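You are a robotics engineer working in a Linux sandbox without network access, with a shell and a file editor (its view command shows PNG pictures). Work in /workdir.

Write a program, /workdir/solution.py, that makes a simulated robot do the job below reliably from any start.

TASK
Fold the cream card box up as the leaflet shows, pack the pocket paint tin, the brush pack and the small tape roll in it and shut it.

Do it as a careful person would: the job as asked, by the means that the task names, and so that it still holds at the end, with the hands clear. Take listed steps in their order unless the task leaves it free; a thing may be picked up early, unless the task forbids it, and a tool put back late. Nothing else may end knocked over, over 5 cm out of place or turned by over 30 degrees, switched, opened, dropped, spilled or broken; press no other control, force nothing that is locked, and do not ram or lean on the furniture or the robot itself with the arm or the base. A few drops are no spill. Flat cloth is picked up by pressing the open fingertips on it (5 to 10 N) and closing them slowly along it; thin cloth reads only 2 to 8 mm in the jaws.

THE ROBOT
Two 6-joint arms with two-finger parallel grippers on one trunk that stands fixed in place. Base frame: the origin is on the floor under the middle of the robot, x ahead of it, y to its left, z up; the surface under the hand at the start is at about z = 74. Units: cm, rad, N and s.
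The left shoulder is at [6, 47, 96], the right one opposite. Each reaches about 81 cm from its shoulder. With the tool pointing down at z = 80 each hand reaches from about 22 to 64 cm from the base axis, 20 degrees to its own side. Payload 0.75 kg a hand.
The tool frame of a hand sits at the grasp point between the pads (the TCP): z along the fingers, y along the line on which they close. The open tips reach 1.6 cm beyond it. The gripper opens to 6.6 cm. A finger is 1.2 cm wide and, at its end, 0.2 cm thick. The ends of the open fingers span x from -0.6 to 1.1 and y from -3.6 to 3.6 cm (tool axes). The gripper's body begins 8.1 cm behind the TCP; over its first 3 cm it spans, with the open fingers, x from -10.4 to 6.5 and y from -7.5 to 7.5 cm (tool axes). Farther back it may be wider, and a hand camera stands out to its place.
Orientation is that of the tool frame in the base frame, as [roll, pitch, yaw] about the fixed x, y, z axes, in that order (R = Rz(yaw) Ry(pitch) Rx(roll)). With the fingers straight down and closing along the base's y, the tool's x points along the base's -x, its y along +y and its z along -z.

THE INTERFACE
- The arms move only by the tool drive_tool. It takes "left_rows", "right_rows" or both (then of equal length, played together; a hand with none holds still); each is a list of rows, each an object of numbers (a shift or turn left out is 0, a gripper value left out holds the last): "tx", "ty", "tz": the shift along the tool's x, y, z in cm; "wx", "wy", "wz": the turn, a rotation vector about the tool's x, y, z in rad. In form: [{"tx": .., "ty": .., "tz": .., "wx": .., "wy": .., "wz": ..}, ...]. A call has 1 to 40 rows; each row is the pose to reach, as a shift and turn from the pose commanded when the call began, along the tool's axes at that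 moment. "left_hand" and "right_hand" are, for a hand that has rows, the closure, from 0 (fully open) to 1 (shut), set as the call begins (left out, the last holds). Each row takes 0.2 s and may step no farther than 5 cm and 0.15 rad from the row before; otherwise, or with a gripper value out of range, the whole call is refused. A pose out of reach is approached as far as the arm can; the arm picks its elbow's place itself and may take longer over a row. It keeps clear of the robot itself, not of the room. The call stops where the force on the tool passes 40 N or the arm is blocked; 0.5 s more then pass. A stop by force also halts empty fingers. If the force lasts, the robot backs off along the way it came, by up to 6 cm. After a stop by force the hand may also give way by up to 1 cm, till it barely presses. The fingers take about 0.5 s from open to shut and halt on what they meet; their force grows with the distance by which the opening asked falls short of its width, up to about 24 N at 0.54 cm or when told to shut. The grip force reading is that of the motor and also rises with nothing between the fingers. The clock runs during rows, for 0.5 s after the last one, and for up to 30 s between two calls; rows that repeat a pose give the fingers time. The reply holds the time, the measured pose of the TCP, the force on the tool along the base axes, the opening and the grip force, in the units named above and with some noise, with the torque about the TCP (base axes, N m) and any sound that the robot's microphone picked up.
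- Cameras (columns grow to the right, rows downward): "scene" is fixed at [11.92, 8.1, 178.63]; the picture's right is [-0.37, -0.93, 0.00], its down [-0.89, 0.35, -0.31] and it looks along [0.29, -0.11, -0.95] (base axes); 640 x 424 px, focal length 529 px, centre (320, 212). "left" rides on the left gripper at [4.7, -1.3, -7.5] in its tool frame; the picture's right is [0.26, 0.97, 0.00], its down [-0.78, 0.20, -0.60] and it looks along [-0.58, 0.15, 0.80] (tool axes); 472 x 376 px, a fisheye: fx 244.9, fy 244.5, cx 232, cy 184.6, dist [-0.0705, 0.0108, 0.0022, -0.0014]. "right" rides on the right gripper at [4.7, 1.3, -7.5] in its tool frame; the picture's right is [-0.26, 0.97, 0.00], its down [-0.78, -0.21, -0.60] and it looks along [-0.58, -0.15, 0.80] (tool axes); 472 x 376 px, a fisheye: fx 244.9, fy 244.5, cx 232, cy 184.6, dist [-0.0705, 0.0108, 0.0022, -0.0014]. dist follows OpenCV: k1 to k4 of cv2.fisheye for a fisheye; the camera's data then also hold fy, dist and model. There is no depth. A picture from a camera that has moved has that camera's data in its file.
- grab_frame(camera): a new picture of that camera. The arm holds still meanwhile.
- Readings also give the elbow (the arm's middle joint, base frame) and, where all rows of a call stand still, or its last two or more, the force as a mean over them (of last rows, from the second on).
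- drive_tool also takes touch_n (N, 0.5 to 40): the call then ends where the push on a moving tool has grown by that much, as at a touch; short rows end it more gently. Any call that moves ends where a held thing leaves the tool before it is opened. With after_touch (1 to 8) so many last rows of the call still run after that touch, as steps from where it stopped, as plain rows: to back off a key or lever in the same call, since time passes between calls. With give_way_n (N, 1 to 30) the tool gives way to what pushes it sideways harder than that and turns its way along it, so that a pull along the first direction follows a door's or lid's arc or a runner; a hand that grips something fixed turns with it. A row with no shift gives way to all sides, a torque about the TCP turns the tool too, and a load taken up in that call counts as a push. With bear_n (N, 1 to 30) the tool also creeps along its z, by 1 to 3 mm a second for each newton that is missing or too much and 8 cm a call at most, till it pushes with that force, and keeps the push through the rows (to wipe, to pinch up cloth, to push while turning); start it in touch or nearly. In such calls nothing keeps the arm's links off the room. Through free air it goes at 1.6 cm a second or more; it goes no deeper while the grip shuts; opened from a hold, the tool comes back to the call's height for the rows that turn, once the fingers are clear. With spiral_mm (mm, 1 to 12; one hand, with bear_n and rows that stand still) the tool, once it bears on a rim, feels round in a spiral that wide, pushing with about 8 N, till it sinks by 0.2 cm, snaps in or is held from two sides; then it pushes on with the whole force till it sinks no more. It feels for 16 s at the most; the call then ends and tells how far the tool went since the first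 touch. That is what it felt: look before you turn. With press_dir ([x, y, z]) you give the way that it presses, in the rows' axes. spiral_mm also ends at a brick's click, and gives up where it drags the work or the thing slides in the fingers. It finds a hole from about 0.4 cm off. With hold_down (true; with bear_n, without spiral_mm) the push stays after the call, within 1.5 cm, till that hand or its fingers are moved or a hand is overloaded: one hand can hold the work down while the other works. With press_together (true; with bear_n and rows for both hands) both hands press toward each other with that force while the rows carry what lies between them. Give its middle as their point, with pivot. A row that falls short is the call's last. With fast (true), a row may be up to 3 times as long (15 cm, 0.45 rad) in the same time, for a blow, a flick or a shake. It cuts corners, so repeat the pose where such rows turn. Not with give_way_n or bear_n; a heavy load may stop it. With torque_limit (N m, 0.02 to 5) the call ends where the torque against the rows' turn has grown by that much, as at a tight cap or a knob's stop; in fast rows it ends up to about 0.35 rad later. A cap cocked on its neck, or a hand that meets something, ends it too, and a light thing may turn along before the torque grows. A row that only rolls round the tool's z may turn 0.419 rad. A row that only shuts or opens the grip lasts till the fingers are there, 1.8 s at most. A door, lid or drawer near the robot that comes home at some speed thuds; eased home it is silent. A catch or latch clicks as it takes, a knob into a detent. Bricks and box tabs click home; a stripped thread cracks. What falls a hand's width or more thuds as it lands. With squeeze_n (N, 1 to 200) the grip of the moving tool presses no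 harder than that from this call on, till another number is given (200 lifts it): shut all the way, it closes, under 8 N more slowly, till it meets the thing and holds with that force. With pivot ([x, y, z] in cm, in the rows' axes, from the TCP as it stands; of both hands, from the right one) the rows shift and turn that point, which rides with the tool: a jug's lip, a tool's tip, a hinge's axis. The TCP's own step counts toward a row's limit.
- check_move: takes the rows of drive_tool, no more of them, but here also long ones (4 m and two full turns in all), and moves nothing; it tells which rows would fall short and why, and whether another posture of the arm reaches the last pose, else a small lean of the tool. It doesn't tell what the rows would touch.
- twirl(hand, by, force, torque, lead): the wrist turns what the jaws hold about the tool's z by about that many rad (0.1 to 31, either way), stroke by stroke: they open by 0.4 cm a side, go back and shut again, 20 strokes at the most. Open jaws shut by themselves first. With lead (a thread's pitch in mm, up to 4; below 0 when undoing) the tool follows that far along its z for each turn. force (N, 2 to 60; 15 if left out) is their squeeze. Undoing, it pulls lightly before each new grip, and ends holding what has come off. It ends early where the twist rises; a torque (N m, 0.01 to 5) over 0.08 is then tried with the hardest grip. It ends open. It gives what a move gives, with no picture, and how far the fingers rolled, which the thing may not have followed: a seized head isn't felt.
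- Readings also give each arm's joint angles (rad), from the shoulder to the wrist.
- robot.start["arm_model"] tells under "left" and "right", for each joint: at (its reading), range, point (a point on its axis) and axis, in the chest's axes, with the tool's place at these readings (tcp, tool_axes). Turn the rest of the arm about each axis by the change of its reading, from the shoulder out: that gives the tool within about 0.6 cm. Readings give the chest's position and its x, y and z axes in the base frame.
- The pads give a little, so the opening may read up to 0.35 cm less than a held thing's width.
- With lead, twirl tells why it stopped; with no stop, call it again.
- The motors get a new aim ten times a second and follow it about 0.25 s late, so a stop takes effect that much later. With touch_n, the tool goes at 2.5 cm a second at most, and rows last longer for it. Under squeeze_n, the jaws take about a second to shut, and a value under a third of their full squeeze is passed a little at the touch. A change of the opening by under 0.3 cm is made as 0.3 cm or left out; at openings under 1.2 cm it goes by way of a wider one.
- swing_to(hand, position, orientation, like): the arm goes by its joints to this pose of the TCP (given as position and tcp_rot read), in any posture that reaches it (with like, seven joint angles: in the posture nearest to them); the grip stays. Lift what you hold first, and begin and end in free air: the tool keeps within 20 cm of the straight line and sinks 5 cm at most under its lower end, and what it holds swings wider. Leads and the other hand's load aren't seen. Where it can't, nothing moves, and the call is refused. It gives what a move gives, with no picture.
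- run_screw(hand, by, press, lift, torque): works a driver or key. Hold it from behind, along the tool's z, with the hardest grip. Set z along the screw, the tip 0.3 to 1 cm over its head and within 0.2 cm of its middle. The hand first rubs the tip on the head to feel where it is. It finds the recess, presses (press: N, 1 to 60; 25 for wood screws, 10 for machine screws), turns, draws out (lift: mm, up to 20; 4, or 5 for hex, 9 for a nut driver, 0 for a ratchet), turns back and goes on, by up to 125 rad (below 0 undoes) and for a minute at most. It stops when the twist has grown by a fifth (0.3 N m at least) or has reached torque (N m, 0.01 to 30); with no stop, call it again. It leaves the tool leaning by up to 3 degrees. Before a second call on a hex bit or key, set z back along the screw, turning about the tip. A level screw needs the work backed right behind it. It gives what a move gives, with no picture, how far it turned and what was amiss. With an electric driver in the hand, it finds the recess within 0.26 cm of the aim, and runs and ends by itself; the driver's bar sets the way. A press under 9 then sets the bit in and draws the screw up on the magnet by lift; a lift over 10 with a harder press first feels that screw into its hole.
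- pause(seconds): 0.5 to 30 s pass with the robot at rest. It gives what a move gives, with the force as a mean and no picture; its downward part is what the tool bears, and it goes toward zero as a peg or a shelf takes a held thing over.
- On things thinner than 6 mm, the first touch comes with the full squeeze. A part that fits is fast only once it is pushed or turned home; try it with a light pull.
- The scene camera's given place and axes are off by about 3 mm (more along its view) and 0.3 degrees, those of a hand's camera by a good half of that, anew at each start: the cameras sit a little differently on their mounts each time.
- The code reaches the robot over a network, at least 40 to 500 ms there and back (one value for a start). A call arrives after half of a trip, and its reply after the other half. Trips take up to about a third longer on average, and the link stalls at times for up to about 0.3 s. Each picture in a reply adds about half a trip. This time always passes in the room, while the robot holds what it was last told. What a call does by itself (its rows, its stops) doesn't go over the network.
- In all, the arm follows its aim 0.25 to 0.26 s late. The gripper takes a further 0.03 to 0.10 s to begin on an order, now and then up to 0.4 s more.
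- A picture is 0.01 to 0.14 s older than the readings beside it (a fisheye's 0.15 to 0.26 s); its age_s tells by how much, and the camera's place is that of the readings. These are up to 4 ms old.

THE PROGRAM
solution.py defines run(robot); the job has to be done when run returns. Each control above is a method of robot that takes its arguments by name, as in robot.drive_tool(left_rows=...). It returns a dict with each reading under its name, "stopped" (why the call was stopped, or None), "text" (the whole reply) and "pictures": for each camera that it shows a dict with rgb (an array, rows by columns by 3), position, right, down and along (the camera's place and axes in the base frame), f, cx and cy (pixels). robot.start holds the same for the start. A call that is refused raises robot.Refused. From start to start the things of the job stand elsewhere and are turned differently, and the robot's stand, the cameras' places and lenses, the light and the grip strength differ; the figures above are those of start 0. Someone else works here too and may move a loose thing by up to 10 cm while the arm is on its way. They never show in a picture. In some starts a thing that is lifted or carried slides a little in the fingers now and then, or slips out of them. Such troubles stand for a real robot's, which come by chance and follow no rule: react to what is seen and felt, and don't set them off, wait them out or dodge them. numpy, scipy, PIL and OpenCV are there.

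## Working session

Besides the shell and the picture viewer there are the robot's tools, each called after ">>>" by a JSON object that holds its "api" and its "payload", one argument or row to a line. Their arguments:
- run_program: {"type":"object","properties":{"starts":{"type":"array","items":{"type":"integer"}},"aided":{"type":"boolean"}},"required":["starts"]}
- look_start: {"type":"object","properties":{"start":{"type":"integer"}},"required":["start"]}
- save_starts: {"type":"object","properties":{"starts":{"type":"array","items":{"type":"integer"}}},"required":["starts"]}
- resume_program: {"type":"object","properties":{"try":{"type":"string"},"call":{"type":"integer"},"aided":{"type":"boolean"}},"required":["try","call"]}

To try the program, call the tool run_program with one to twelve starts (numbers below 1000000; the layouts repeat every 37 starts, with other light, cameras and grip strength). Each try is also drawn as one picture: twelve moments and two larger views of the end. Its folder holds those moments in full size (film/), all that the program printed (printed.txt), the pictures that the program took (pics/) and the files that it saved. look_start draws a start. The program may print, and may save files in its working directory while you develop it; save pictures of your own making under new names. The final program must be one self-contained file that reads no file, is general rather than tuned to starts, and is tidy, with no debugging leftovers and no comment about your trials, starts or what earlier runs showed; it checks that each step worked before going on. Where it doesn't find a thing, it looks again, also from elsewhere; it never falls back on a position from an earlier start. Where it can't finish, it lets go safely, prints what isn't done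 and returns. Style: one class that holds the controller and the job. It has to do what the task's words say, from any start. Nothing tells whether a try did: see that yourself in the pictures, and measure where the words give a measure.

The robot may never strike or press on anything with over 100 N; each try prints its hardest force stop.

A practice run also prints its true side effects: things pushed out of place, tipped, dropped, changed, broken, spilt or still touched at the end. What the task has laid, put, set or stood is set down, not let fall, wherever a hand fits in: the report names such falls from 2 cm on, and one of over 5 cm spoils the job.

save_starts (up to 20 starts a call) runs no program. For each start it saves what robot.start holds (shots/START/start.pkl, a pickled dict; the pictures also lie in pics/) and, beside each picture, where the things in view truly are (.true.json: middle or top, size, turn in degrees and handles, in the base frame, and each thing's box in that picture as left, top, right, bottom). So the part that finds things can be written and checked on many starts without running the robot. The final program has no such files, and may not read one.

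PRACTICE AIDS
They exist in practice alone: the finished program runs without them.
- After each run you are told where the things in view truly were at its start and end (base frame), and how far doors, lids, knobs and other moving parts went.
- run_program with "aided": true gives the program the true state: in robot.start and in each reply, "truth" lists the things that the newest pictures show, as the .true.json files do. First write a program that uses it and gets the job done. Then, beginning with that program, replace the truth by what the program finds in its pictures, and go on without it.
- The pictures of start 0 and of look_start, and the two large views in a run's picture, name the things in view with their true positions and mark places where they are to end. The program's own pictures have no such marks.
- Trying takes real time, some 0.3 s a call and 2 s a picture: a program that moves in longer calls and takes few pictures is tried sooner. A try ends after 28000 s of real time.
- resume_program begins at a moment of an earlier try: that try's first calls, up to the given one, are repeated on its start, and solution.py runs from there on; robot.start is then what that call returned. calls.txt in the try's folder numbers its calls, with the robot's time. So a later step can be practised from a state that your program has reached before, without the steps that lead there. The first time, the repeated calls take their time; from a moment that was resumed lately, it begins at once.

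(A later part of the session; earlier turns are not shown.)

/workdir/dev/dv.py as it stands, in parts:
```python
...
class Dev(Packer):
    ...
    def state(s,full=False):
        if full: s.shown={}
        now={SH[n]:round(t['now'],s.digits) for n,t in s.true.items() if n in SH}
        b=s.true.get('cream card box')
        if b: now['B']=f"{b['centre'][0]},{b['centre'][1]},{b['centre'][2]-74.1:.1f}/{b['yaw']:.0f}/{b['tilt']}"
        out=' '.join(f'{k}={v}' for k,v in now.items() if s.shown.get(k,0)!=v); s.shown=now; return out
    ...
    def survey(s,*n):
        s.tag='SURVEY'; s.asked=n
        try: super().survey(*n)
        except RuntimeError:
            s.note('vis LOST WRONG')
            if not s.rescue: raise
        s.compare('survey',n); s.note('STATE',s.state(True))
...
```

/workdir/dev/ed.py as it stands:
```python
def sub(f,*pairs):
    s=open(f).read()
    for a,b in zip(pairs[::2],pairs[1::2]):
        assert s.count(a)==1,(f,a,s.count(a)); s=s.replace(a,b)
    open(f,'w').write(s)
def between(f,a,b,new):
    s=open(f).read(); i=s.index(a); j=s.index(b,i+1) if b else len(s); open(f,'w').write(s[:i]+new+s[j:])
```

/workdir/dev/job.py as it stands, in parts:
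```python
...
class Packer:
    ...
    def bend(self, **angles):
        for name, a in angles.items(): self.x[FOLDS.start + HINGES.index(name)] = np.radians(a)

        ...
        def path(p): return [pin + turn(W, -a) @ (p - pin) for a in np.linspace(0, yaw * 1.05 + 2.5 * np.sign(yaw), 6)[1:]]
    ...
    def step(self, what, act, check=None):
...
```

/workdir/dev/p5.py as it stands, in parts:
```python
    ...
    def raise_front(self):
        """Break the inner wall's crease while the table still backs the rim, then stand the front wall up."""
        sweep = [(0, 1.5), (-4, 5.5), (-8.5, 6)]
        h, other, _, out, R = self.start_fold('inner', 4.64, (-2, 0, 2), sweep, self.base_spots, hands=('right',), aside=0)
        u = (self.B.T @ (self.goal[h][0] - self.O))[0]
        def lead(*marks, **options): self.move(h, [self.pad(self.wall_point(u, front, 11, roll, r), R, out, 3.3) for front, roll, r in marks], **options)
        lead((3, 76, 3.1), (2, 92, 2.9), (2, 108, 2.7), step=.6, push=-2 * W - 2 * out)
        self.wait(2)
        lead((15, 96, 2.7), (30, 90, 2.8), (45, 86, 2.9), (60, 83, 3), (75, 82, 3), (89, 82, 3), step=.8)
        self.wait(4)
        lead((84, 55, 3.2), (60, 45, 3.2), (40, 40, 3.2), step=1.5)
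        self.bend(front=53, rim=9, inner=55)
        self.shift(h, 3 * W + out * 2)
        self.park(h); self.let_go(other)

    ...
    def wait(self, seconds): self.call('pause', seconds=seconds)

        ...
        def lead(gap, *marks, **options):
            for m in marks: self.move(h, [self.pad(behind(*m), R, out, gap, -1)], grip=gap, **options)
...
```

```bash
cd /workdir/dev; python - <<'E'
from ed import sub, between
sub('p5.py','''        lead((3, 76, 3.1), (2, 92, 2.9), (2, 108, 2.7), step=.6, push=-2 * W - 2 * out)
        self.wait(2)
        lead((15, 96, 2.7), (30, 90, 2.8), (45, 86, 2.9), (60, 83, 3), (75, 82, 3), (89, 82, 3), step=.8)
''','''        lead((3, 76, 3.1), (2, 92, 2.9), (2, 105, 2.7), step=.6, push=-2 * W - 2 * out)
        self.wait(2)
        lead((2, 88, 1.6), step=.4, push=-2 * W - 5 * out)
        lead((10, 86, 1.6), (20, 83, 1.6), (30, 80, 1.7), step=.4, push=2 * W - 7 * out)
        lead((45, 78, 1.8), (60, 76, 1.9), (75, 74, 2), (88, 74, 2), step=.4, push=-6 * out)
''',"lead((84, 55, 3.2), (60, 45, 3.2), (40, 40, 3.2), step=1.5)\n        self.bend(front=53, rim=9, inner=55)","lead((80, 50, 2.8), (60, 42, 3.2), (40, 40, 3.2), step=1.5)\n        self.bend(front=51, rim=4, inner=44)")
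E
./mk; cat > ../solution.py <<'E'
import sys; sys.path.insert(0,'/workdir/dev')
from dv import *
def run(robot):
    c=Dev(robot,[('051_start2',418),('051_start2',510),('051_start18',404)]); c.digits=0
    c.step('raise',c.raise_front,lambda:c.survey('front','near','far'))
    print(c.state(True))
E
grep -n "== folding the front" -B4 ../runs/051_start18/log.txt | grep "#" | head -1 | cut -c1-60
```

```text
513-    ##### fold_front
```

>>> {"api": "resume_program", "payload": {
  "try": "051_start2",
  "call": 510,
  "aided": true
}}

```text
start 2: the program ran to its end; ended at 1375 s after 27 calls; force stops 1, the hardest at 49 N; side effects: none; picture: runs/058_start2/film.png
truly, at the start (base frame, cm): cream card box middle [38.2, 12.1, 74.1], turned 18.0 degrees; pocket paint tin middle [53.0, -14.2, 74.8], turned -125.0 degrees; cream card box inside top [38.1, 12.3, 74.3], turned 18.0 degrees; brush pack middle [39.9, -17.3, 74.8], turned -121.0 degrees; small tape roll middle [27.9, -18.0, 74.9], turned -41.0 degrees; cream card box left side middle [27.6, 8.7, 74.1], turned to 0.0 degrees (shut 90.0, open 0.0); cream card box back wall middle [34.9, 22.2, 74.1], turned to -0.0 degrees (shut 90.0, open 0.0); cream card box left back ear middle [24.4, 18.7, 74.1], turned to 0.0 degrees (shut 90.0, open 0.0); cream card box front wall middle [41.5, 2.0, 74.1], turned to -0.0 degrees (shut 90.0, open 0.0); cream card box left front ear middle [31.0, -1.6, 74.1], turned to -0.0 degrees (shut 90.0, open 0.0); cream card box right side middle [48.8, 15.6, 74.1], turned to 0.0 degrees (shut 90.0, open 0.0); cream card box wall top middle [42.4, -0.6, 74.1], turned to -0.0 degrees (shut 90.0, open 0.0); cream card box inner wall middle [43.2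, -3.3, 74.1], turned to 0.0 degrees (shut 90.0, open 0.0); cream card box right back ear middle [45.5, 25.6, 74.1], turned to 0.0 degrees (shut 90.0, open 0.0); cream card box lid middle [31.8, 31.8, 74.1], turned to 0.0 degrees (shut 90.0, open 0.0); cream card box left lid wing middle [22.1, 29.0, 74.1], turned to 0.0 degrees (shut 90.0, open 0.0)
truly, at the end (base frame, cm): cream card box middle [39.4, 6.7, 74.2], turned 6.0 degrees; pocket paint tin middle [53.0, -14.2, 74.8], turned -125.0 degrees; cream card box inside top [39.4, 6.9, 74.3], turned 6.0 degrees; brush pack middle [40.0, -21.0, 74.8], turned 179.0 degrees; small tape roll middle [27.9, -18.0, 74.9], turned -41.0 degrees; cream card box inner wall middle [41.0, -7.9, 76.9], turned to 59.6 degrees (shut 90.0, open 0.0); cream card box left front ear middle [34.0, -1.9, 77.2], turned to 87.3 degrees (shut 90.0, open 0.0); cream card box wall top middle [40.8, -6.6, 74.7], turned to 1.0 degrees (shut 90.0, open 0.0); cream card box left side middle [30.3, 5.8, 76.6], turned to 77.6 degrees (shut 90.0, open 0.0); cream card box left back ear middle [32.2, 13.6, 77.1], turned to 95.3 degrees (shut 90.0, open 0.0); cream card box front wall middle [40.6, -3.8, 74.4], turned to 5.4 degrees (shut 90.0, open 0.0); cream card box right front ear middle [46.5, -0.6, 77.1], turned to 86.3 degrees (shut 90.0, open 0.0); cream card box right back ear middle [45.0, 15.6, 77.1], turned to 81.9 degrees (shut 90.0, open 0.0); cream card box right side middle [48.5, 7.7, 76.6], turned to 78.9 degrees (shut 90.0, open 0.0); cream card box back wall middle [38.3, 17.3, 74.2], turned to 0.0 degrees (shut 90.0, open 0.0); cream card box lid middle [37.3, 27.3, 74.2], turned to -0.0 degrees (shut 90.0, open 0.0)
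truly, parts that move: cream card box left side turns from 90 (shut) to 0 (open) degrees: 0 at the start, 0 to 77.6 on the way, 77.6 at the end; cream card box back wall turns from 90 (shut) to 0 (open) degrees: -0 at the start, -0 to 0.1 on the way, 0 at the end; cream card box left back ear turns from 90 (shut) to 0 (open) degrees: 0 at the start, 0 to 95.4 on the way, 95.3 at the end; cream card box front wall turns from 90 (shut) to 0 (open) degrees: -0 at the start, -0 to 8.2 on the way, 5.4 at the end; cream card box left front ear turns from 90 (shut) to 0 (open) degrees: -0 at the start, -0 to 87.4 on the way, 87.3 at the end; cream card box right side turns from 90 (shut) to 0 (open) degrees: 0 at the start, 0 to 78.9 on the way, 78.9 at the end; cream card box wall top turns from 90 (shut) to 0 (open) degrees: -0 at the start, -3.4 to 11.8 on the way, 1 at the end; cream card box inner wall turns from 90 (shut) to 0 (open) degrees: 0 at the start, 0 to 103.8 on the way, 59.6 at the end
('051_start2', 510)
N=78.0 nb=95.0 fr=5.0 nf=87.0 F=79.0 rim=1.0 in=60.0 fb=82.0 ff=86.0 B=39.4,6.7,0.1/6/0
```

```bash
cd /workdir/dev; tail -22 ../runs/058_start2/log.txt | cut -c1-150
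```

```text
#523  r 0.6,-17.1,4.4 e0.6,0.6,3.4 F-5,-5,4 g3.3 | fr=0.0 in=74.0 B=39.4,6.7,0.0/6/0 stopped in row 6 (right hand): the force on the tool passed its l
    BACK OFF stopped in row 6 (right hand): the force on the tool passed its limit at 49 N (the readings are from after the stop); the commanded pose 
#524  r 0.7,-16.9,4.8 e0.1,0.2,0.1 F4,3,-4 g6.6 | fr=5.0 rim=1.0 in=60.0
#525  r -0.0,-17.4,11.6 e0.0,0.2,-0.0 F-0,-1,-6 g6.6 | B=39.4,6.7,0.1/6/0
#526  l 0.0,5.4,0.7 e0.2,-0.1,-0.1 F5,-4,-6 g0.0 | 
#527  l -0.0,5.9,7.8 e0.2,-0.2,0.1 F-1,0,-6 g0.0 | 
#528 SURVEY r -7.0,-33.2,24.7 e0.1,-0.1,0.0 F9,6,1 g6.6 | 
#529  r -11.9,-31.9,19.9 e0.1,0.2,-0.1 F1,-1,2 g6.6 | 
#530 wait | 
    gauge right [ 0.09  0.07 -0.16  0.43 -0.92  0.18]
#531  r -11.5,-24.1,17.0 e0.0,0.1,0.0 F-7,-7,-0 g6.6 | 
#532  l -2.6,28.7,24.5 e0.1,-0.1,0.1 F7,-4,1 g0.0 | 
#533  l -7.4,27.5,19.8 e0.1,-0.2,-0.2 F1,1,2 g0.0 | 
#534 wait | 
    gauge left [-0.04 -0.13 -0.31 -0.7  -0.61 -0.16]
#535  l -2.3,0.1,24.9 e0.5,-0.1,-0.1 F-8,13,-4 g6.6 | 
#536 wait | 
#537  pic left | 
    see left 100 112 1 spread 7.6 
    see left 222 261 1 spread 2.3 
    vis survey [0.4 0.4 0.2] fr=5-5 N=78+1 F=79-1 
    STATE N=78.0 nb=95.0 fr=5.0 nf=87.0 F=79.0 rim=1.0 in=60.0 fb=82.0 ff=86.0 B=39.4,6.7,0.1/6/0
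```

```bash
cd /workdir/dev; ls; wc -l p*; cat ../solution.py; cat mk
```

```text
__pycache__
a.png
cam.py
ctl.py
dv.py
e1.py
e2.py
e3.py
e4.py
e5.py
ed.py
fake.py
g.sh
ident.py
ident2.py
ident3.py
job.py
job_v1.py
job_v2.py
kin.py
lg
lib.py
lined.pkl
lq
ls_
m0.png
m1.png
m2.png
mk
mont.py
o1.txt
o2.txt
p1.py
p2.py
p3.py
p3_old.py
p4.py
p5.py
p6.py
show.py
t1.py
t10.py
t11.py
t12.py
t13.py
t14.py
t15.py
t16.py
t17.py
t18.py
t19.py
t2.py
t20.py
t21.py
t22.py
t23.py
t24.py
t25.py
t26.py
t27.py
t28.py
t29.py
t3.py
t30.py
t31.py
t32.py
t33.py
t34.py
t35.py
t36.py
t37.py
t38.py
t39.py
t4.py
t40.py
t5.py
t6.py
t7.py
t8.py
t9.py
tab.py
vs.py
vz.py
z.py
    96 p1.py
   308 p2.py
   375 p3.py
   313 p3_old.py
   235 p4.py
   370 p5.py
   165 p6.py
  1862 total
import sys; sys.path.insert(0,'/workdir/dev')
from dv import *
def run(robot):
    c=Dev(robot,[('051_start2',418),('051_start2',510),('051_start18',404)]); c.digits=0
    c.step('raise',c.raise_front,lambda:c.survey('front','near','far'))
    print(c.state(True))
#!/bin/bash
cd /workdir/dev; cat p1.py p2.py p3.py p4.py p5.py p6.py > job.py; python3 -c "import job"
```

```bash
cd /workdir/dev; cat p1* p6*
```

```text
import itertools
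from contextlib import suppress
import numpy as np, cv2
from scipy.ndimage import map_coordinates
from scipy.optimize import least_squares
from scipy.spatial.distance import cdist
from scipy.spatial.transform import Rotation

HANDS = ('left', 'right')
def vec(*a): return np.array(a, float)
U, V, W = np.eye(3)
def unit(a): return a / (np.linalg.norm(a) + 1e-12)
def turn(axis, deg):
    x, y, z = axis; k = np.array([[0, -z, y], [z, 0, -x], [-y, x, 0]]); t = np.radians(deg)
    return np.eye(3) + np.sin(t) * k + (1 - np.cos(t)) * k @ k
def log_rot(R): return Rotation.from_matrix(R).as_rotvec()
def exp_rot(w): return Rotation.from_rotvec(w).as_matrix()
def upright(y): return np.column_stack([np.cross(y, -W), y, -W])
def lean(toward, deg): return turn(np.cross(W, toward), deg)
def heading(deg): return turn(W, deg) @ U
def sind(a): return np.sin(np.radians(a))
def cosd(a): return np.cos(np.radians(a))
def blur(image, pixels): return cv2.GaussianBlur(image, (0, 0), pixels)

TIP = vec(.25, 0, 1.6)
CORNERS = np.array([[.93, -3.37, 1.5], [.93, 3.37, 1.5]])
PLAY = vec(2.2, 20.5, 7, 3.5, 5, 5) * 1e-3
STIFFNESS = vec(150, 200, 218, 45, 48, 20)
# in tool axes: balls (x, y, z, radius) that fill a finger and the body, and points up a finger's edges from its tip
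FINGER = np.array([[.3, .3, .8, .55], [.3, .7, -.6, .9], [.4, 1.2, -2.4, 1.4], [.5, 1.7, -4.8, 2.0], [.5, 2.1, -7.6, 2.3]])
RIDGES = np.array([[x * (.6 + .13 * d), y * (.2 + .4 * d), -d] for x in (1, -1) for y in (0, 1) for d in np.arange(0, 5, .2)])
BODY = np.array([[x, y, -10.5, 2.3] for x in (-1.2, 1.2) for y in (-5.4, -1.8, 1.8, 5.4)] + [[5, 1, -8, 1.7], [5, -1, -8, 1.7], [-4.5, 0, -12.5, 2.4],
                [-8, 0, -11.3, 3.1], [0, 0, -15, 3.6], [0, 0, -20, 4.]])

def mirrored(half): return half + [(-u, v) for u, v in half[::-1]]
def make_panels():
    """name: (parent, point on the hinge, outward direction, outline), all in the flat blank"""
    p = {'base': (None, None, None, mirrored([(8.65, -8.15), (8.65, 8.15)])),
         'front': ('base', (0, -8.15), -V, mirrored([(8.75, -13.06), (8.75, -8.15)])),
         'rim': ('front', (0, -13.06), -V, mirrored([(8.4, -13.76), (8.4, -13.06)])),
         'inner': ('rim', (0, -13.76), -V, mirrored([(3, -18.4), (3.2, -18.7), (6.2, -18.7), (6.4, -18.4), (8.15, -18.4), (8.3, -13.76)])),
         'back': ('base', (0, 8.15), V, mirrored([(8.75, 8.15), (8.75, 13.06)])),
         'lid': ('back', (0, 13.06), V, mirrored([(8.3, 13.06), (8.3, 28.4)])),
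         'flap': ('lid', (0, 28.4), V, mirrored([(7.8, 28.4), (6.65, 32.58)]))}
    for name, s in (('near', -1), ('far', 1)):
        def side(points): return [(s * u, v) for u, v in points][::s]
        p[name] = ('base', (s * 8.65, 0), s * U, side([(8.65, -7.82), (13.6, -7.82), (13.6, 7.82), (8.65, 7.82)]))
        p[name + ' front ear'] = (name, (s * 11, -7.82), -V, side([(8.9, -13.8), (12.4, -13.8), (13.45, -11.8), (13.45, -7.82), (8.9, -7.82)]))
        p[name + ' back ear'] = (name, (s * 11, 7.82), V, side([(8.9, 7.82), (13.45, 7.82), (13.45, 11.5), (12.4, 13.5), (8.9, 13.5)]))
        p[name + ' wing'] = ('lid', (s * 8.2, 21), s * U, side([(8.3, 13.85), (9.3, 14.2), (10.3, 15.05), (11.3, 16.4), (12.33, 18.35), (12.33, 26.3), (8.3, 27.8)]))
    return p
PANELS = make_panels()
HINGES = list(PANELS)[1:]
def lineage(name): return [name] + lineage(PANELS[name][0]) if PANELS[name][0] else []
CARRIES = np.array([[n in lineage(m) for n in HINGES] for m in PANELS])

def rest_angle(most):
    """Where a crease springs back to after it has been bent over that far."""
    return .62 * (most - 14)

def make_edges():
    """Points along the panels' outlines: panel number, point, tangent, outward normal, and whether the card is cut there."""
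    rows = []
    for i, name in enumerate(PANELS):
        outline = np.array(PANELS[name][3]); others = [np.float32(PANELS[n][3]) for n in PANELS if n != name]
        for a, b in zip(outline, np.roll(outline, -1, 0)):
            t = unit(b - a); n = t[::-1] * [1, -1]
            if cv2.pointPolygonTest(np.float32(outline), tuple((a + b) / 2 + n * .05), False) > 0: n = -n
            for s in np.arange(.4, np.linalg.norm(b - a) - .3, .5):
                p = a + t * s
                rows.append([i, *p, .15, *t, 0, *n, 0, all(cv2.pointPolygonTest(o, tuple(p + n * .02), False) < 0 for o in others)])
    rows = np.array(rows)
    return rows[:, 0].astype(int), rows[:, 1:4], rows[:, 4:7], rows[:, 7:10], rows[:, 10] > 0
EDGES = make_edges()

def hull_planes(outline):
    """Rows (nu, nv, -limit) of the half planes that bound a panel."""
    hull = cv2.convexHull(np.float32(outline))[:, 0]; t = np.roll(hull, -1, 0) - hull
    n = t[:, ::-1] * [1, -1] / np.linalg.norm(t, axis=1)[:, None]
    return np.resize(np.column_stack([n, -(n * hull).sum(1)]), (10, 3))
HULLS = np.array([hull_planes(p[3]) for p in PANELS.values()])

# what the estimate holds: joint offsets, cameras' seats, the joints' slack in one picture, the box's place, its hinges
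JOINTS = {'left': slice(0, 6), 'right': slice(6, 12)}
SEAT = {'left': slice(12, 18), 'right': slice(18, 24), 'scene': slice(24, 30)}
SLACK, PLACE, FOLDS = slice(30, 36), slice(36, 39), slice(39, 39 + len(HINGES))

# the things to pack: size, and the place in the box (u, v, turn) with the spot where each is lowered
SIZES = {'brush pack': vec(10.5, 3.4, 1.6), 'paint tin': vec(9, 4.6, 1.7), 'tape roll': vec(5.1, 5.1, 1.8)}
BERTHS = {'brush pack': (0, 5, 0), 'paint tin': (-3.1, -1.8, 90), 'tape roll': (3.4, -1.6, 0)}
def footprint(name, pose):
    """The outline on the table of a thing at pose (x, y, turn in degrees)."""
    a = np.arange(0, 360, 15)
    shape = np.column_stack([cosd(a), sind(a)] if name == 'tape roll' else [(1, -1, -1, 1), (1, 1, -1, -1)])
    return shape * SIZES[name][:2] / 2 @ turn(W, pose[2])[:2, :2].T + pose[:2]


    # ---- the job
    def look(self, h, *names):
        """Check the box's place, and the named panels, from where the hand stands."""
        self.wait(.5)
        before = self.O
        if self.take_in(self.view(h), names, (.35, .35, .02)) is False and not self.mishaps or np.linalg.norm(self.O - before) > 2:
            raise InterruptedError('the box is not where it was')

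    def overview(self):
        for h in sorted(HANDS, key=lambda h: self.goal[h][0][2], reverse=True): self.park(h)
        self.wait(.5)
        return self.view('scene')

    def vantage(self, target, hands=HANDS):
        """A picture from over a point."""
        target = vec(*target[:2], self.table + 2)
        def options(h):
            return [(c + 8 * abs(R[:, 0] @ self.B[:, 1]), [(target + R @ (TIP - self.mount[h][0] - vec(-7.5, 0, 32)), R)], h) for c, R in self.attitudes(h, target, (0, 12, 24))]
        _, poses, h = min((self.ranked(h, options(h), 6.6)[0] for h in hands), key=lambda o: o[0])
        self.park(HANDS[h == 'left'])
        if h in self.astray: self.gauge(h)
        self.travel(h, *poses[0], grip=6.6, squeeze_n=200); self.wait(.5)
        self.watcher = h
        return self.view(h)

    def survey(self, *names):
        """Find where the box lies and how far the named panels are bent, from one place after another till a picture shows it all."""
        found = False
        for aside in (0, 4, -5, 8, -1):
            target = np.mean([self.panel_block(n)[0] for n in names or ['base']], 0) * .75 + self.at(0, 4) * .25 + self.B[:, 1] * aside
            view = self.vantage(target, [HANDS[aside < 0]] if aside else HANDS)
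            if self.take_in(view, names, (.9, .9, .05)) or self.take_in(view, names, (.9, .9, .05), True):
                found = True
                if all(view['agreed'][[name in lineage(n) for n in PANELS]].sum() > 3 for name in names): return
            elif not found: self.take_in(self.overview(), (), (.9, .9, .05), True)
        if not found: raise RuntimeError('the box is not to be seen')

    def back_off(self, why):
        """Set down what is held, open the jaws and draw both hands back, the one that holds the card down last."""
        self.note('BACK OFF', why)
        load, self.load = self.load, None
        self.mishaps += 1
        with suppress(InterruptedError):
            if load and self.gap('right') > 1: self.go('right', vec(*self.goal['right'][0][:2], self.table + 1), step=.5, touch_n=12)
        for h in sorted(HANDS, key=self.gap, reverse=True):
            if self.goal[h][0][2] > self.table + 16: continue
            with suppress(InterruptedError): self.shift(h, .3 * W, grip=6.6 * (self.gap(h) > .15), rows=6, squeeze_n=200)
            with suppress(InterruptedError): self.shift(h, -3 * self.goal[h][1][:, 2] + 4 * W, step=1.)

    def step(self, what, act, check=None):
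        self.note('==', what)
        try:
            act(); self.mishaps = 0
        except InterruptedError as why: self.back_off(why)
        for _ in range(3):
            try: return (check or self.survey)()
            except InterruptedError as why: self.back_off(why)
        raise RuntimeError(what)

    def attempt(self, what, done, act, tries=4, check=None):
        """Act and look until a step is done."""
        for _ in range(tries):
            if done(): return
            self.place_box(*self.place, 2.2)
            self.step(what, act, check)
        if not done(): raise RuntimeError(what)

    def crease(self, name, fold, over, least):
        """Bend a panel over by more each time, until it stays at the least angle."""
        def act():
            nonlocal over
            if self.angle[name] > .6 * least: over = min(over + (least + 4 - self.angle[name]), 176)
            fold(name, over)
        self.attempt(f'folding the {name} panel', lambda: self.angle[name] > least, act, check=lambda: self.survey(*[PANELS[name][0]] * name.endswith(' ear'), name))

    def find_blank(self):
        for guess in ((42, 14), (42, 0), (42, 28)):
            self.x[PLACE] = *guess, 0
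            views = [self.overview(), *map(self.view, HANDS)]
            if any(self.search(view, np.arange(-180, 180, 3)) for view in views): return
        raise RuntimeError('the box is not to be seen')

    def begin(self):
        """Find the blank, and learn from looking at it how the arms and their cameras truly stand."""
        self.find_blank()
        for h in HANDS:
            if not any(self.calibrate(h) or self.find_blank() for _ in range(3)): raise RuntimeError(f'the {h} camera does not show the box')
        self.doubt(slice(SLACK.start), 0)

    def get_bearings(self):
        self.near, self.far, self.right = self.O[0] - 12, self.O[0] + 14, self.O[1] - 29
        views = [self.look_down(x, self.O[1] - dy, 18) for x, dy in ((40, 30), (24, 24))] + [self.overview(), *map(self.view, HANDS)]
        for _ in range(2): self.measure_table(views)
        for view in views[::-1]:
            poses = {n: self.spot(view, n) for n in SIZES}
            self.items.update({n: p for n, p in poses.items() if p is not None})
        for name in SIZES:
            if name not in self.items: self.find(name)
        self.out, self.home, self.low = max(self.near + 16.8, 40.3), max(self.near + 7.5, 36), max(self.near + 10, 38)

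    def fold_walls(self):
        y = self.make_room((self.low, self.out, self.home))
        self.survey()
        for side, x in (('far', self.low), ('near', self.out)):
            self.place_box(x, y)
            self.crease(side, self.fold_side, 157, 88)

    def fold_ears(self):
        y = self.O[1]
        self.place_box(self.home, y)
        for name in HINGES:
            if name.endswith(' ear'): self.crease(name, self.fold_ear, *((148, 66) if 'front' in name else (167, 88.5)))
        self.place_box(self.low, y)

    def fold_front(self):
        def rolled(): return self.angle['front'] > 82 and self.angle['rim'] + self.angle['inner'] > 168
        def act():
            if self.angle['front'] < 35: return self.raise_front()
            for side in ('near', 'far'):
                if self.angle[side] < 84 and righted.count(side) < 2:
                    righted.append(side)
                    return self.right_side(side)
            self.roll_in()
        righted = []
        self.attempt('folding the front wall', rolled, act, 10, lambda: self.survey('front', 'near', 'far'))
        self.attempt('pressing the tabs home', lambda: 'click' in self.heard, lambda: self.press_rim('right', 20), 3)
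        self.firm = True

    def pack_all(self):
        for name in SIZES: self.find(name)
        clear = [y + 11.8 for name, pose in self.items.items() for x, y in footprint(name, pose) if abs(x - self.low) < 13]
        self.place_box(self.low, min(max(self.right + 10.5, -7, *clear), self.O[1]))
        for name in SIZES: self.pack(name)

    def fold_lid(self):
        y = max(self.right + 5.5, -17)
        for name, x in (('near wing', max(self.near + 15.6, 39.5)), ('far wing', self.home)):
            self.place_box(x, y)
            self.crease(name, self.fold_wing, 160, 87)
        self.crease('flap', self.fold_flap, 114, 52)
        self.place_box(self.low, max(self.right + 9.5, -7))

    def shut_lid(self):
        def act(): self.raise_lid('left', 'right'); self.tuck('right', 'left')
        self.attempt('shutting the lid', lambda: self.angle['back'] > 83 and self.angle['back'] + self.angle['lid'] > 175, act, 4, lambda: self.survey('back'))

    def work(self, *stages):
        """Do the stages in turn; one that is cut short is taken up again from what has been reached."""
        stages = stages or (self.begin, self.get_bearings, self.fold_walls, self.fold_ears, self.fold_front, self.pack_all, self.fold_lid, self.shut_lid)
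        for i, stage in enumerate(stages):
            self.note('#####', stage.__name__)
            for left in (3, 2, 1, 0):
                try:
                    stage()
                    break
                except (InterruptedError, RuntimeError, self.robot.Refused) as why:
                    self.back_off(why)
                    if left < 3 * isinstance(why, RuntimeError) or not left: return self.finish(why, stages[i:])
        self.finish()

    def finish(self, why=None, undone=()):
        for h in sorted(HANDS, key=lambda h: self.goal[h][0][2], reverse=True):
            with suppress(InterruptedError, self.robot.Refused): self.park(h)
        print(f'Given up ({why}). Not done: ' + ', '.join(s.__name__.replace('_', ' ') for s in undone) if undone else 'The box is folded, packed and shut.')
```

```bash
cd /workdir/dev; cat p2.py
```

```text
class Packer:
    def __init__(self, robot):
        self.robot = robot
        self.last = dict(robot.start)
        self.arm = {}
        for h in HANDS:
            m = robot.start['arm_model'][h]
            used = [i for i, r in enumerate(m['range']) if r[1] > r[0]]
            axes = np.array(m['axis'])[used]
            chest = np.array(robot.start['chest position'])
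            self.arm[h] = dict(used=used, at=np.array(m['at'])[used], range=np.array(m['range'])[used],
                               point=np.array(m['point'])[used] + chest, axis=axes / np.linalg.norm(axes, axis=1)[:, None],
                               tcp=np.array(m['tcp']) + chest, R=Rotation.from_matrix(np.array(m['tool_axes']).T).as_matrix())
        self.x = np.zeros(FOLDS.stop)
        self.P = np.diag(np.r_[[.02, .02, .02, .04, .04, .04] * 2, [.15, .15, .25, .004, .004, .004] * 2, .3, .3, .6, [.006] * 3, np.zeros(9 + len(HINGES))] ** 2)
        self.mount = {}
        for h in HANDS:
            (p, R), (eye, axes) = self.read(h), self.given(robot.start['pictures'][h])
            self.mount[h] = R.T @ (eye - p), R.T @ axes
        self.aim = {h: (self.read(h)[0], upright(V)) for h in HANDS}
        self.bias, self.trims = {h: np.zeros(6) for h in HANDS}, {h: 0 for h in HANDS}
        self.goal = {h: self.tip(h) for h in HANDS}
        self.way = {h: np.zeros(6) for h in HANDS}
        self.push = {h: np.zeros(3) for h in HANDS}
        self.table, self.near, self.dice, self.mishaps, self.firm, self.watcher = 74., 0., np.random.default_rng(0), 0, False, None
        self.blocks, self.items, self.packed, self.load, self.heard, self.astray, self.norm = [], {}, [], None, '', set(), {}

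    # ---- arm model
    def fk(self, h, q):
        a = self.arm[h]; R = np.eye(3); t = np.zeros(3); points = []; axes = []
        for point, axis, dq in zip(a['point'], a['axis'], q - a['at']):
            points.append(R @ point + t); axes.append(R @ axis)
            step = turn(axis, np.degrees(dq)); t = t + R @ (point - step @ point); R = R @ step
        p = R @ a['tcp'] + t
        return p, R @ a['R'], np.vstack([np.cross(axes, p - np.array(points)).T, np.array(axes).T])

    def posture(self, h, p, R):
        """Joint angles for a TCP pose in closed form, and the reach that is left (cm)."""
        a = self.arm[h]; shoulder, elbow, wrist = a['point'][[1, 2, 4]]
        upper, fore = np.linalg.norm(elbow - shoulder), np.linalg.norm(wrist - elbow)
        def angles(w, R):
            d = w - shoulder; r = min(np.linalg.norm(d), upper + fore - .3)
            waist = np.arctan2(d[1], d[0]); out = heading(np.degrees(waist)); across = np.cross(W, out)
            rise = np.arctan2(d[2], np.hypot(d[0], d[1])) + np.arccos(np.clip((upper**2 + r * r - fore**2) / (2 * upper * r), -1, 1))
            bend = np.arccos(np.clip((r * r - upper**2 - fore**2) / (2 * upper * fore), -1, 1))
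            f = out * np.cos(rise - bend) + W * np.sin(rise - bend); pitch = unit(np.cross(f, R[:, 2]))
            return (vec(waist, -rise, bend, np.arctan2(np.cross(across, pitch) @ f, across @ pitch), np.arccos(np.clip(f @ R[:, 2], -1, 1)),
                        np.arctan2(np.cross(pitch, R[:, 1]) @ R[:, 2], pitch @ R[:, 1])), np.array([W, across, across, f, pitch, R[:, 2]]))
        w = p + R @ a['R'].T @ (wrist - a['tcp'])
        home, axes = angles(wrist, a['R'])
        return a['at'] + (angles(w, R)[0] - home) * np.sign((axes * a['axis']).sum(1)), upper + fore - np.linalg.norm(w - shoulder)

    def ik(self, h, p, R):
        q, spare = self.posture(h, p, R)
        for _ in range(2 if spare > .5 else 0):
            p1, R1, J = self.fk(h, q)
            q = q + np.linalg.solve(J.T @ J + 1e-4 * np.eye(6), J.T @ np.r_[p - p1, log_rot(R @ R1.T)])
        return q

    def read(self, h):
        return np.array(self.last[h + '_position']), Rotation.from_euler('xyz', self.last[h + '_tcp_rot']).as_matrix()

    def joints(self, h): return self.ik(h, *self.read(h)) + self.x[JOINTS[h]]

    def tip(self, h):
        p, R, _ = self.fk(h, self.joints(h))
        return p + R @ TIP, R

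    def gap(self, h): return self.last[h + '_finger_gap']

    # ---- motion
    def call(self, name, **args):
        reply = getattr(self.robot, name)(**args)
        self.last.update(reply); self.heard += reply['text'].partition('heard')[2]
        return reply

    @staticmethod
    def between(a, b, n):
        w = log_rot(a[1].T @ b[1])
        return [(a[0] + (b[0] - a[0]) * i / n, a[1] @ exp_rot(w * i / n)) for i in range(1, n + 1)]

    @staticmethod
    def steps(a, b, shift, angle):
        return int(max(np.linalg.norm(b[0] - a[0]) / shift, np.linalg.norm(log_rot(a[1].T @ b[1])) / angle) - 1e-6) + 1

    def lead(self, h, q, way, force):
        """How far the joints' aim has to lie ahead of q for friction, weight and the force that the hand is to exert."""
        J = self.fk(h, q)[2]; stretch = np.hypot(*J[:2, 0]) / 10 - 5.2
        return way * (PLAY + vec(0, .002, 0, 0, 0, 0) * stretch) + self.bias[h] - vec(0, .005, 0, 0, 0, 0) * stretch + J[:3].T @ force / 100 / STIFFNESS

    def trim(self, h):
        """Learn the joints' standing error from a slow move that ended in free air."""
        q = self.joints(h); self.trims[h] += 1
        error = self.ik(h, *self.aim[h]) + self.x[JOINTS[h]] - q - self.lead(h, q, self.way[h], np.zeros(3))
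        self.note('trim', h, np.round(error * 1e3), np.round(self.bias[h] * 1e3))
        self.bias[h] += np.clip(error / min(self.trims[h], 4), -.03 / self.trims[h] - .002, .03 / self.trims[h] + .002)

    def move(self, h, poses, step=3., swing=.12, push=None, rows=1, grip=None, ease=0, **options):
        """Lead the fingertips through poses, allowing for the joints' play and for the push wanted at the end."""
        path = [self.goal[h]]
        for pose in poses:
            if pose is not poses[-1] and self.steps(path[-1], pose, .05, .003) == 1: continue
            path += self.between(path[-1], pose, max(rows, self.steps(path[-1], pose, step, swing)))
        for _ in range(ease): path.insert(-1, self.between(path[-2], path[-1], 2)[0])
        qs = [self.ik(h, p - R @ TIP, R) for p, R in path]
        if push is None: qs[0] = self.joints(h)
        force = np.zeros(3) if push is None else push
        way, mark, aims = self.way[h].copy(), qs[0].copy(), [self.aim[h]]
        for i, q in enumerate(qs):
            ahead = qs[min(i + 1, len(qs) - 1)]
            moved = np.abs(ahead - mark) > vec(1, 1, 1.5, 3, 3, 5) * 1e-3
            way[moved] = np.sign(ahead - mark)[moved]; mark[moved] = ahead[moved]
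            f = self.push[h] + (force - self.push[h]) * i / (len(qs) - 1)
            aim = self.fk(h, q - self.x[JOINTS[h]] + self.lead(h, q, way, f))[:2]
            aims += self.between(aims[-1], aim, self.steps(aims[-1], aim, 4.8, .145))
        self.way[h], self.push[h], self.goal[h] = way, force, path[-1]
        if grip is not None: options[h + '_hand'] = float(np.clip(1 - grip / 6.6, 0, 1))
        for i in range(1, len(aims), 40):
            p0, R0 = self.aim[h]
            table = [dict(zip(('tx', 'ty', 'tz', 'wx', 'wy', 'wz'), map(float, np.r_[R0.T @ (p - p0), log_rot(R0.T @ R)]))) for p, R in aims[i:i + 40]]
            self.aim[h] = aims[i:i + 40][-1]
            reply = self.call('drive_tool', **{h + '_rows': table}, **options); stopped = reply['stopped']
            if 'out of reach' in reply['text']: self.astray.add(h)
            if stopped:
                self.astray.update(HANDS)
                other = HANDS[h == 'left']; kept = self.goal[other], self.push[other]
                for k in HANDS: self.aim[k], self.goal[k], self.way[k], self.push[k] = self.read(k), self.tip(k), np.zeros(6), np.zeros(3)
                if self.load or 'held thing' not in stopped: raise InterruptedError(stopped)
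                self.move(other, [kept[0]], push=kept[1])
                return self.move(h, path[min(np.argmin([self.steps(self.goal[h], pose, .01, .001) for pose in path]) + 1, len(path) - 1):], step, swing, push, **options)
            if 'out of reach' in reply['text'] and np.linalg.norm(self.read(h)[0] - self.aim[h][0]) > 5:
                self.aim[h], self.goal[h] = self.read(h), self.tip(h)
                raise InterruptedError('the arm falls short')

    def go(self, h, p, R=None, **options):
        return self.move(h, [(p, self.goal[h][1] if R is None else R)], **options)

    def shift(self, h, d, **options): return self.go(h, self.goal[h][0] + d, **options)

    def grip(self, h, gap, rows=4, **options):
        push = self.push[h] if self.push[h].any() else None
        return self.shift(h, 0, grip=gap, rows=rows, push=push, **options)

    def travel(self, h, p, R, height=9., **options):
        """Back out along the fingers to a height over the table, swing across clear of the other hand, and go in along the fingers."""
        watcher, self.watcher = self.watcher, None
        if watcher not in (h, None): self.park(watcher)
        p0, R0 = self.goal[h]
        routes = []
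        for extra, aside, early in itertools.product((0, 6, 12), (0, 9, 18), (1, .4, 2.5)):
            a, b = (self.reachable(h, self.lifted(x, r, height + extra), r) for x, r in ((p0, R0), (p, R)))
            routes.append((extra + aside * .8 + 2 * (early != 1), lambda a=a, b=b, aside=aside, early=early: self.route(h, a, R0, b, R, aside, early), None))
        other = self.hand_balls(HANDS[h == 'left'])
        score, poses, _ = self.ranked(h, routes, max(self.gap(h), options.get('grip', 0)), enough=1., avoid=other, panels=self.standing())[0]
        if score > 12: self.note('travel', h, round(score))
        self.move(h, poses + [(p, R)], step=4., swing=.14, ease=3, **options)
        if np.linalg.norm(self.tip(h)[0] - p) > 1.2: self.shift(h, 0, rows=2)

    def route(self, h, a, Ra, b, Rb, aside, early):
        qa, qb = self.ik(h, a - Ra @ TIP, Ra), self.ik(h, b - Rb @ TIP, Rb)
        n = int(max((np.linalg.norm(b - a) + 2 * aside) / 4, np.abs(qb - qa).max() / .2)) + 1
        poses = [(a, Ra)]
        for t in np.arange(1, n) / n:
            R = self.fk(h, qa + (qb - qa) * t**early)[1]
            poses.append((self.reachable(h, a + (b - a) * t + self.toward(h, b) * aside * np.sin(np.pi * t), R), R))
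        return poses + [(b, Rb)]

    def park(self, h):
        """Out of the other hand's way, on the hand's own side."""
        s = 1 if h == 'left' else -1
        p = vec(30, np.clip(self.O[1] + 4 + s * 29, -40, 46), self.table + 17)
        if h == self.watcher: self.watcher = None
        if h in self.astray: self.gauge(h)
        if np.linalg.norm(p - self.goal[h][0]) > 3: self.travel(h, p, upright(heading(90 - s * 58)))
        if self.gap(h) < 6: self.grip(h, 6.6, rows=2, squeeze_n=200)

    def gauge(self, h):
        """A stop shifts the commanded pose; the same approach to the same pose as before the first stop tells by how much."""
        s = 1 if h == 'left' else -1
        p, R = vec(30, 4 + s * 30, self.table + 20), upright(heading(90 - s * 58))
        start, turned, _ = self.fk(h, self.ik(h, p - R @ TIP, R) - .07)
        self.travel(h, start + turned @ TIP, turned)
        self.go(h, p, R, rows=5, ease=2); self.wait(.5)
        (p, R), (aim, axes) = self.read(h), self.aim[h]
        change = np.r_[p - aim, log_rot(R @ axes.T)]; change -= self.norm.setdefault(h, change.copy())
        self.note('gauge', h, change * [1, 1, 1, 57, 57, 57])
        self.aim[h] = aim + change[:3], exp_rot(change[3:]) @ axes
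        self.astray.discard(h)

    def reachable(self, h, p, R):
        short = 2.3 - self.posture(h, p - R @ TIP, R)[1]
        return p + max(short, 0) * unit((self.arm[h]['point'][1] - p + 21 * R[:, 2]) * vec(1, 1, 0))

    # ---- room
    def elbow(self, h, wrist):
        shoulder, elbow, end = self.arm[h]['point'][[1, 2, 4]]
        upper, fore, r = np.linalg.norm([elbow - shoulder, end - elbow, wrist - shoulder], axis=1)
        d = (wrist - shoulder) / r; along = min((upper**2 + r * r - fore**2) / (2 * r), upper)
        return shoulder + d * along + unit(W - d * d[2]) * np.sqrt(max(upper**2 - along**2, 0))

    def balls(self, h, p, R, gap):
        """Balls (x, y, z, radius) that fill the fingers, the hand's body and the forearm."""
        b = np.vstack([FINGER + [0, gap / 2, 0, 0], (FINGER + [0, gap / 2, 0, 0]) * [1, -1, 1, 1], BODY])
        wrist = p - 21.6 * R[:, 2]; forearm = wrist + np.outer((.16, .33, .5, .7), self.elbow(h, wrist) - wrist)
        return np.column_stack([np.vstack([p + (b[:, :3] - TIP) @ R.T, forearm]), np.r_[b[:, 3], [6.3] * 4]])

    def arm_balls(self, h):
        p, R = self.goal[h]; wrist = p - 21.6 * R[:, 2]; elbow = self.elbow(h, wrist)
        return np.column_stack([np.vstack([np.linspace(wrist, elbow, 9), np.linspace(elbow, self.arm[h]['point'][1], 7)]), np.full(16, 5.)])

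    def hand_balls(self, h): return self.balls(h, *self.goal[h], self.gap(h))

    def lifted(self, p, R, height=9.): return p + R[:, 2] * max(self.table + height - p[2], 0) / min(R[2, 2], -.6)

    def swept(self, h, poses, gap):
        """The room that a hand takes in poses, and over the first and the last of them."""
        ends = [(self.lifted(p, R), R, *rest) for p, R, *rest in (poses[0], poses[-1])]
        return np.vstack([self.balls(h, *(*pose, gap)[:3]) for pose in poses + ends])

    def margin(self, h, poses, gap, avoid=None, panels=(), items=()):
        """The least room (cm) that the poses leave: to the end of reach, joint stops, furniture, panels and the balls avoid."""
        least = 9.
        low, high = self.arm[h]['range'].T
        before = None
        for p, R, *_ in poses:
            q, spare = self.posture(h, p - R @ TIP, R)
            least = min(least, spare - 1.2, 10 * (min((q - low).min(), (high - q).min(), q[4] - .25) - .05))
            if before is not None and np.abs(q - before).max() > 2.5: return -9.
            before = q
        if least < -3: return least
        b = np.stack([self.balls(h, *(*pose, gap)[:3]) for pose in poses])
        least = min(least, (b[:, 10:, 2] - b[:, 10:, 3]).min() - self.table, (b[:, [4, 9], 2] - 2.3).min() - self.table + 1)
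        b = b.reshape(-1, 4)
        for centre, axes, half in self.blocks + [self.panel_block(n) for n in panels] + [self.item_block(n) for n in items]:
            d = np.abs((b[:, :3] - centre) @ axes) - half
            least = min(least, (np.linalg.norm(np.maximum(d, 0), axis=1) + np.minimum(d.max(1), 0) - b[:, 3]).min() + (.5 if half[2] < .2 else 0))
        if avoid is not None:
            least = min(least, (np.linalg.norm(b[:, None, :3] - avoid[:, :3], axis=2) - b[:, None, 3] - avoid[:, 3]).min())
        return least

    def ranked(self, h, options, gap, keep=1, enough=1.5, **room):
        """options are (cost, poses, tag); gives the best as (cost with a penalty for lack of room, poses, tag)."""
        best = []
        for cost, poses, tag in sorted(options, key=lambda o: o[0]):
            if len(best) == keep and cost > best[-1][0]: break
            if callable(poses): poses = poses()
            m = self.margin(h, poses, gap, **room)
            best = sorted(best + [(cost + 15 * max(0, enough - m) + 60 * max(0, -m), poses, tag)], key=lambda o: o[0])[:keep]
        return best

    def toward(self, h, p): return unit((self.arm[h]['point'][1] - p) * vec(1, 1, 0))

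    def attitudes(self, h, p, leans=(0, 12, 24, 34, 44)):
        """(cost, R) of the ways a shut hand may stand over a point."""
        home = self.toward(h, p)
        for deg in leans:
            for side in (0, 30, -30, 60, -60, 90, -90) if deg else (0,):
                for roll in (0, 45, -45, 90, -90, 135, -135):
                    yield deg * .6 + abs(side) * .06 + abs(roll) * .05, lean(turn(W, side) @ home, deg) @ upright(turn(W, roll - 90) @ home)

    def standing(self, *but): return [n for n in PANELS if n not in but and self.panel_block(n)[0][2] > self.table + .6]

    def team(self, work, gap, spots):
        """work: {hand: options}; spots(tag): (cost, u, v) where the other hand may hold the card down. Gives both hands' parts."""
        best, panels = None, self.standing()
        options = sorted([(*o, h) for h in work for o in self.ranked(h, work[h], gap, keep=6)], key=lambda o: o[0])
        def whim(): return self.dice.random() * 7 * self.mishaps
        if options[0][0] > 36: self.relocate(work, gap, options[0][0])
        for cost, poses, tag, h in options:
            if best and cost + 10 > best[0]: break
            other = HANDS[h == 'left']
            holds = [(c + extra + whim(), [(self.at(u, v, .3), R)], (u, v)) for extra, u, v in spots(tag) if self.at(u, v)[0] > self.near + 2
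                     for c, R in self.attitudes(other, self.at(u, v))]
            c, hold, spot = self.ranked(other, holds, 0, avoid=self.swept(h, poses, gap), panels=panels)[0]
            c += whim()
            if not best or cost + c < best[0]: best = cost + c, h, tag, other, hold[0], cost, spot
        self.note('team', best[1], round(best[5]), round(best[0] - best[5]), best[6], 'lean', np.round(self.B.T @ -best[4][1][:, 2], 2))
        return best[1:5]

    def press(self, h, p, force):
        """Lower the shut fingers from just above p until they push on it."""
        R = self.goal[h][1]; p = p + W * (.5 * abs(R[2, 0]) + .2 * abs(R[2, 1]))
        self.go(h, p + W * 2, grip=0, squeeze_n=200, rows=3)
        self.go(h, p + W * .8, step=.6)
        self.go(h, p, step=.3, push=-3 * W)
        self.shift(h, 0, push=-force * W, rows=3)
        if self.tip(h)[0][2] > p[2] + 1: raise InterruptedError('the hand has met something else')

    def hover(self, h, p, R):
        """Come near a point of the box, see that it still lies there, and shut the fingers."""
        self.travel(h, p - R[:, 2] * 7.5, R, grip=4)
        self.look(h)
        self.grip(h, 0, rows=1, squeeze_n=200)

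    def hold(self, h, p, R, force=20):
        spot = self.B.T @ (p - self.O)
        self.hover(h, p, R)
        self.press(h, self.at(*spot), force)

    def settle(self, h, d, **options):
        """A slow move through free air that ends at rest."""
        self.shift(h, d, step=.4, ease=2, **options); self.trim(h)

    def let_go(self, h):
        self.shift(h, 1. * W, step=.3)

    def note(self, *a): pass
```

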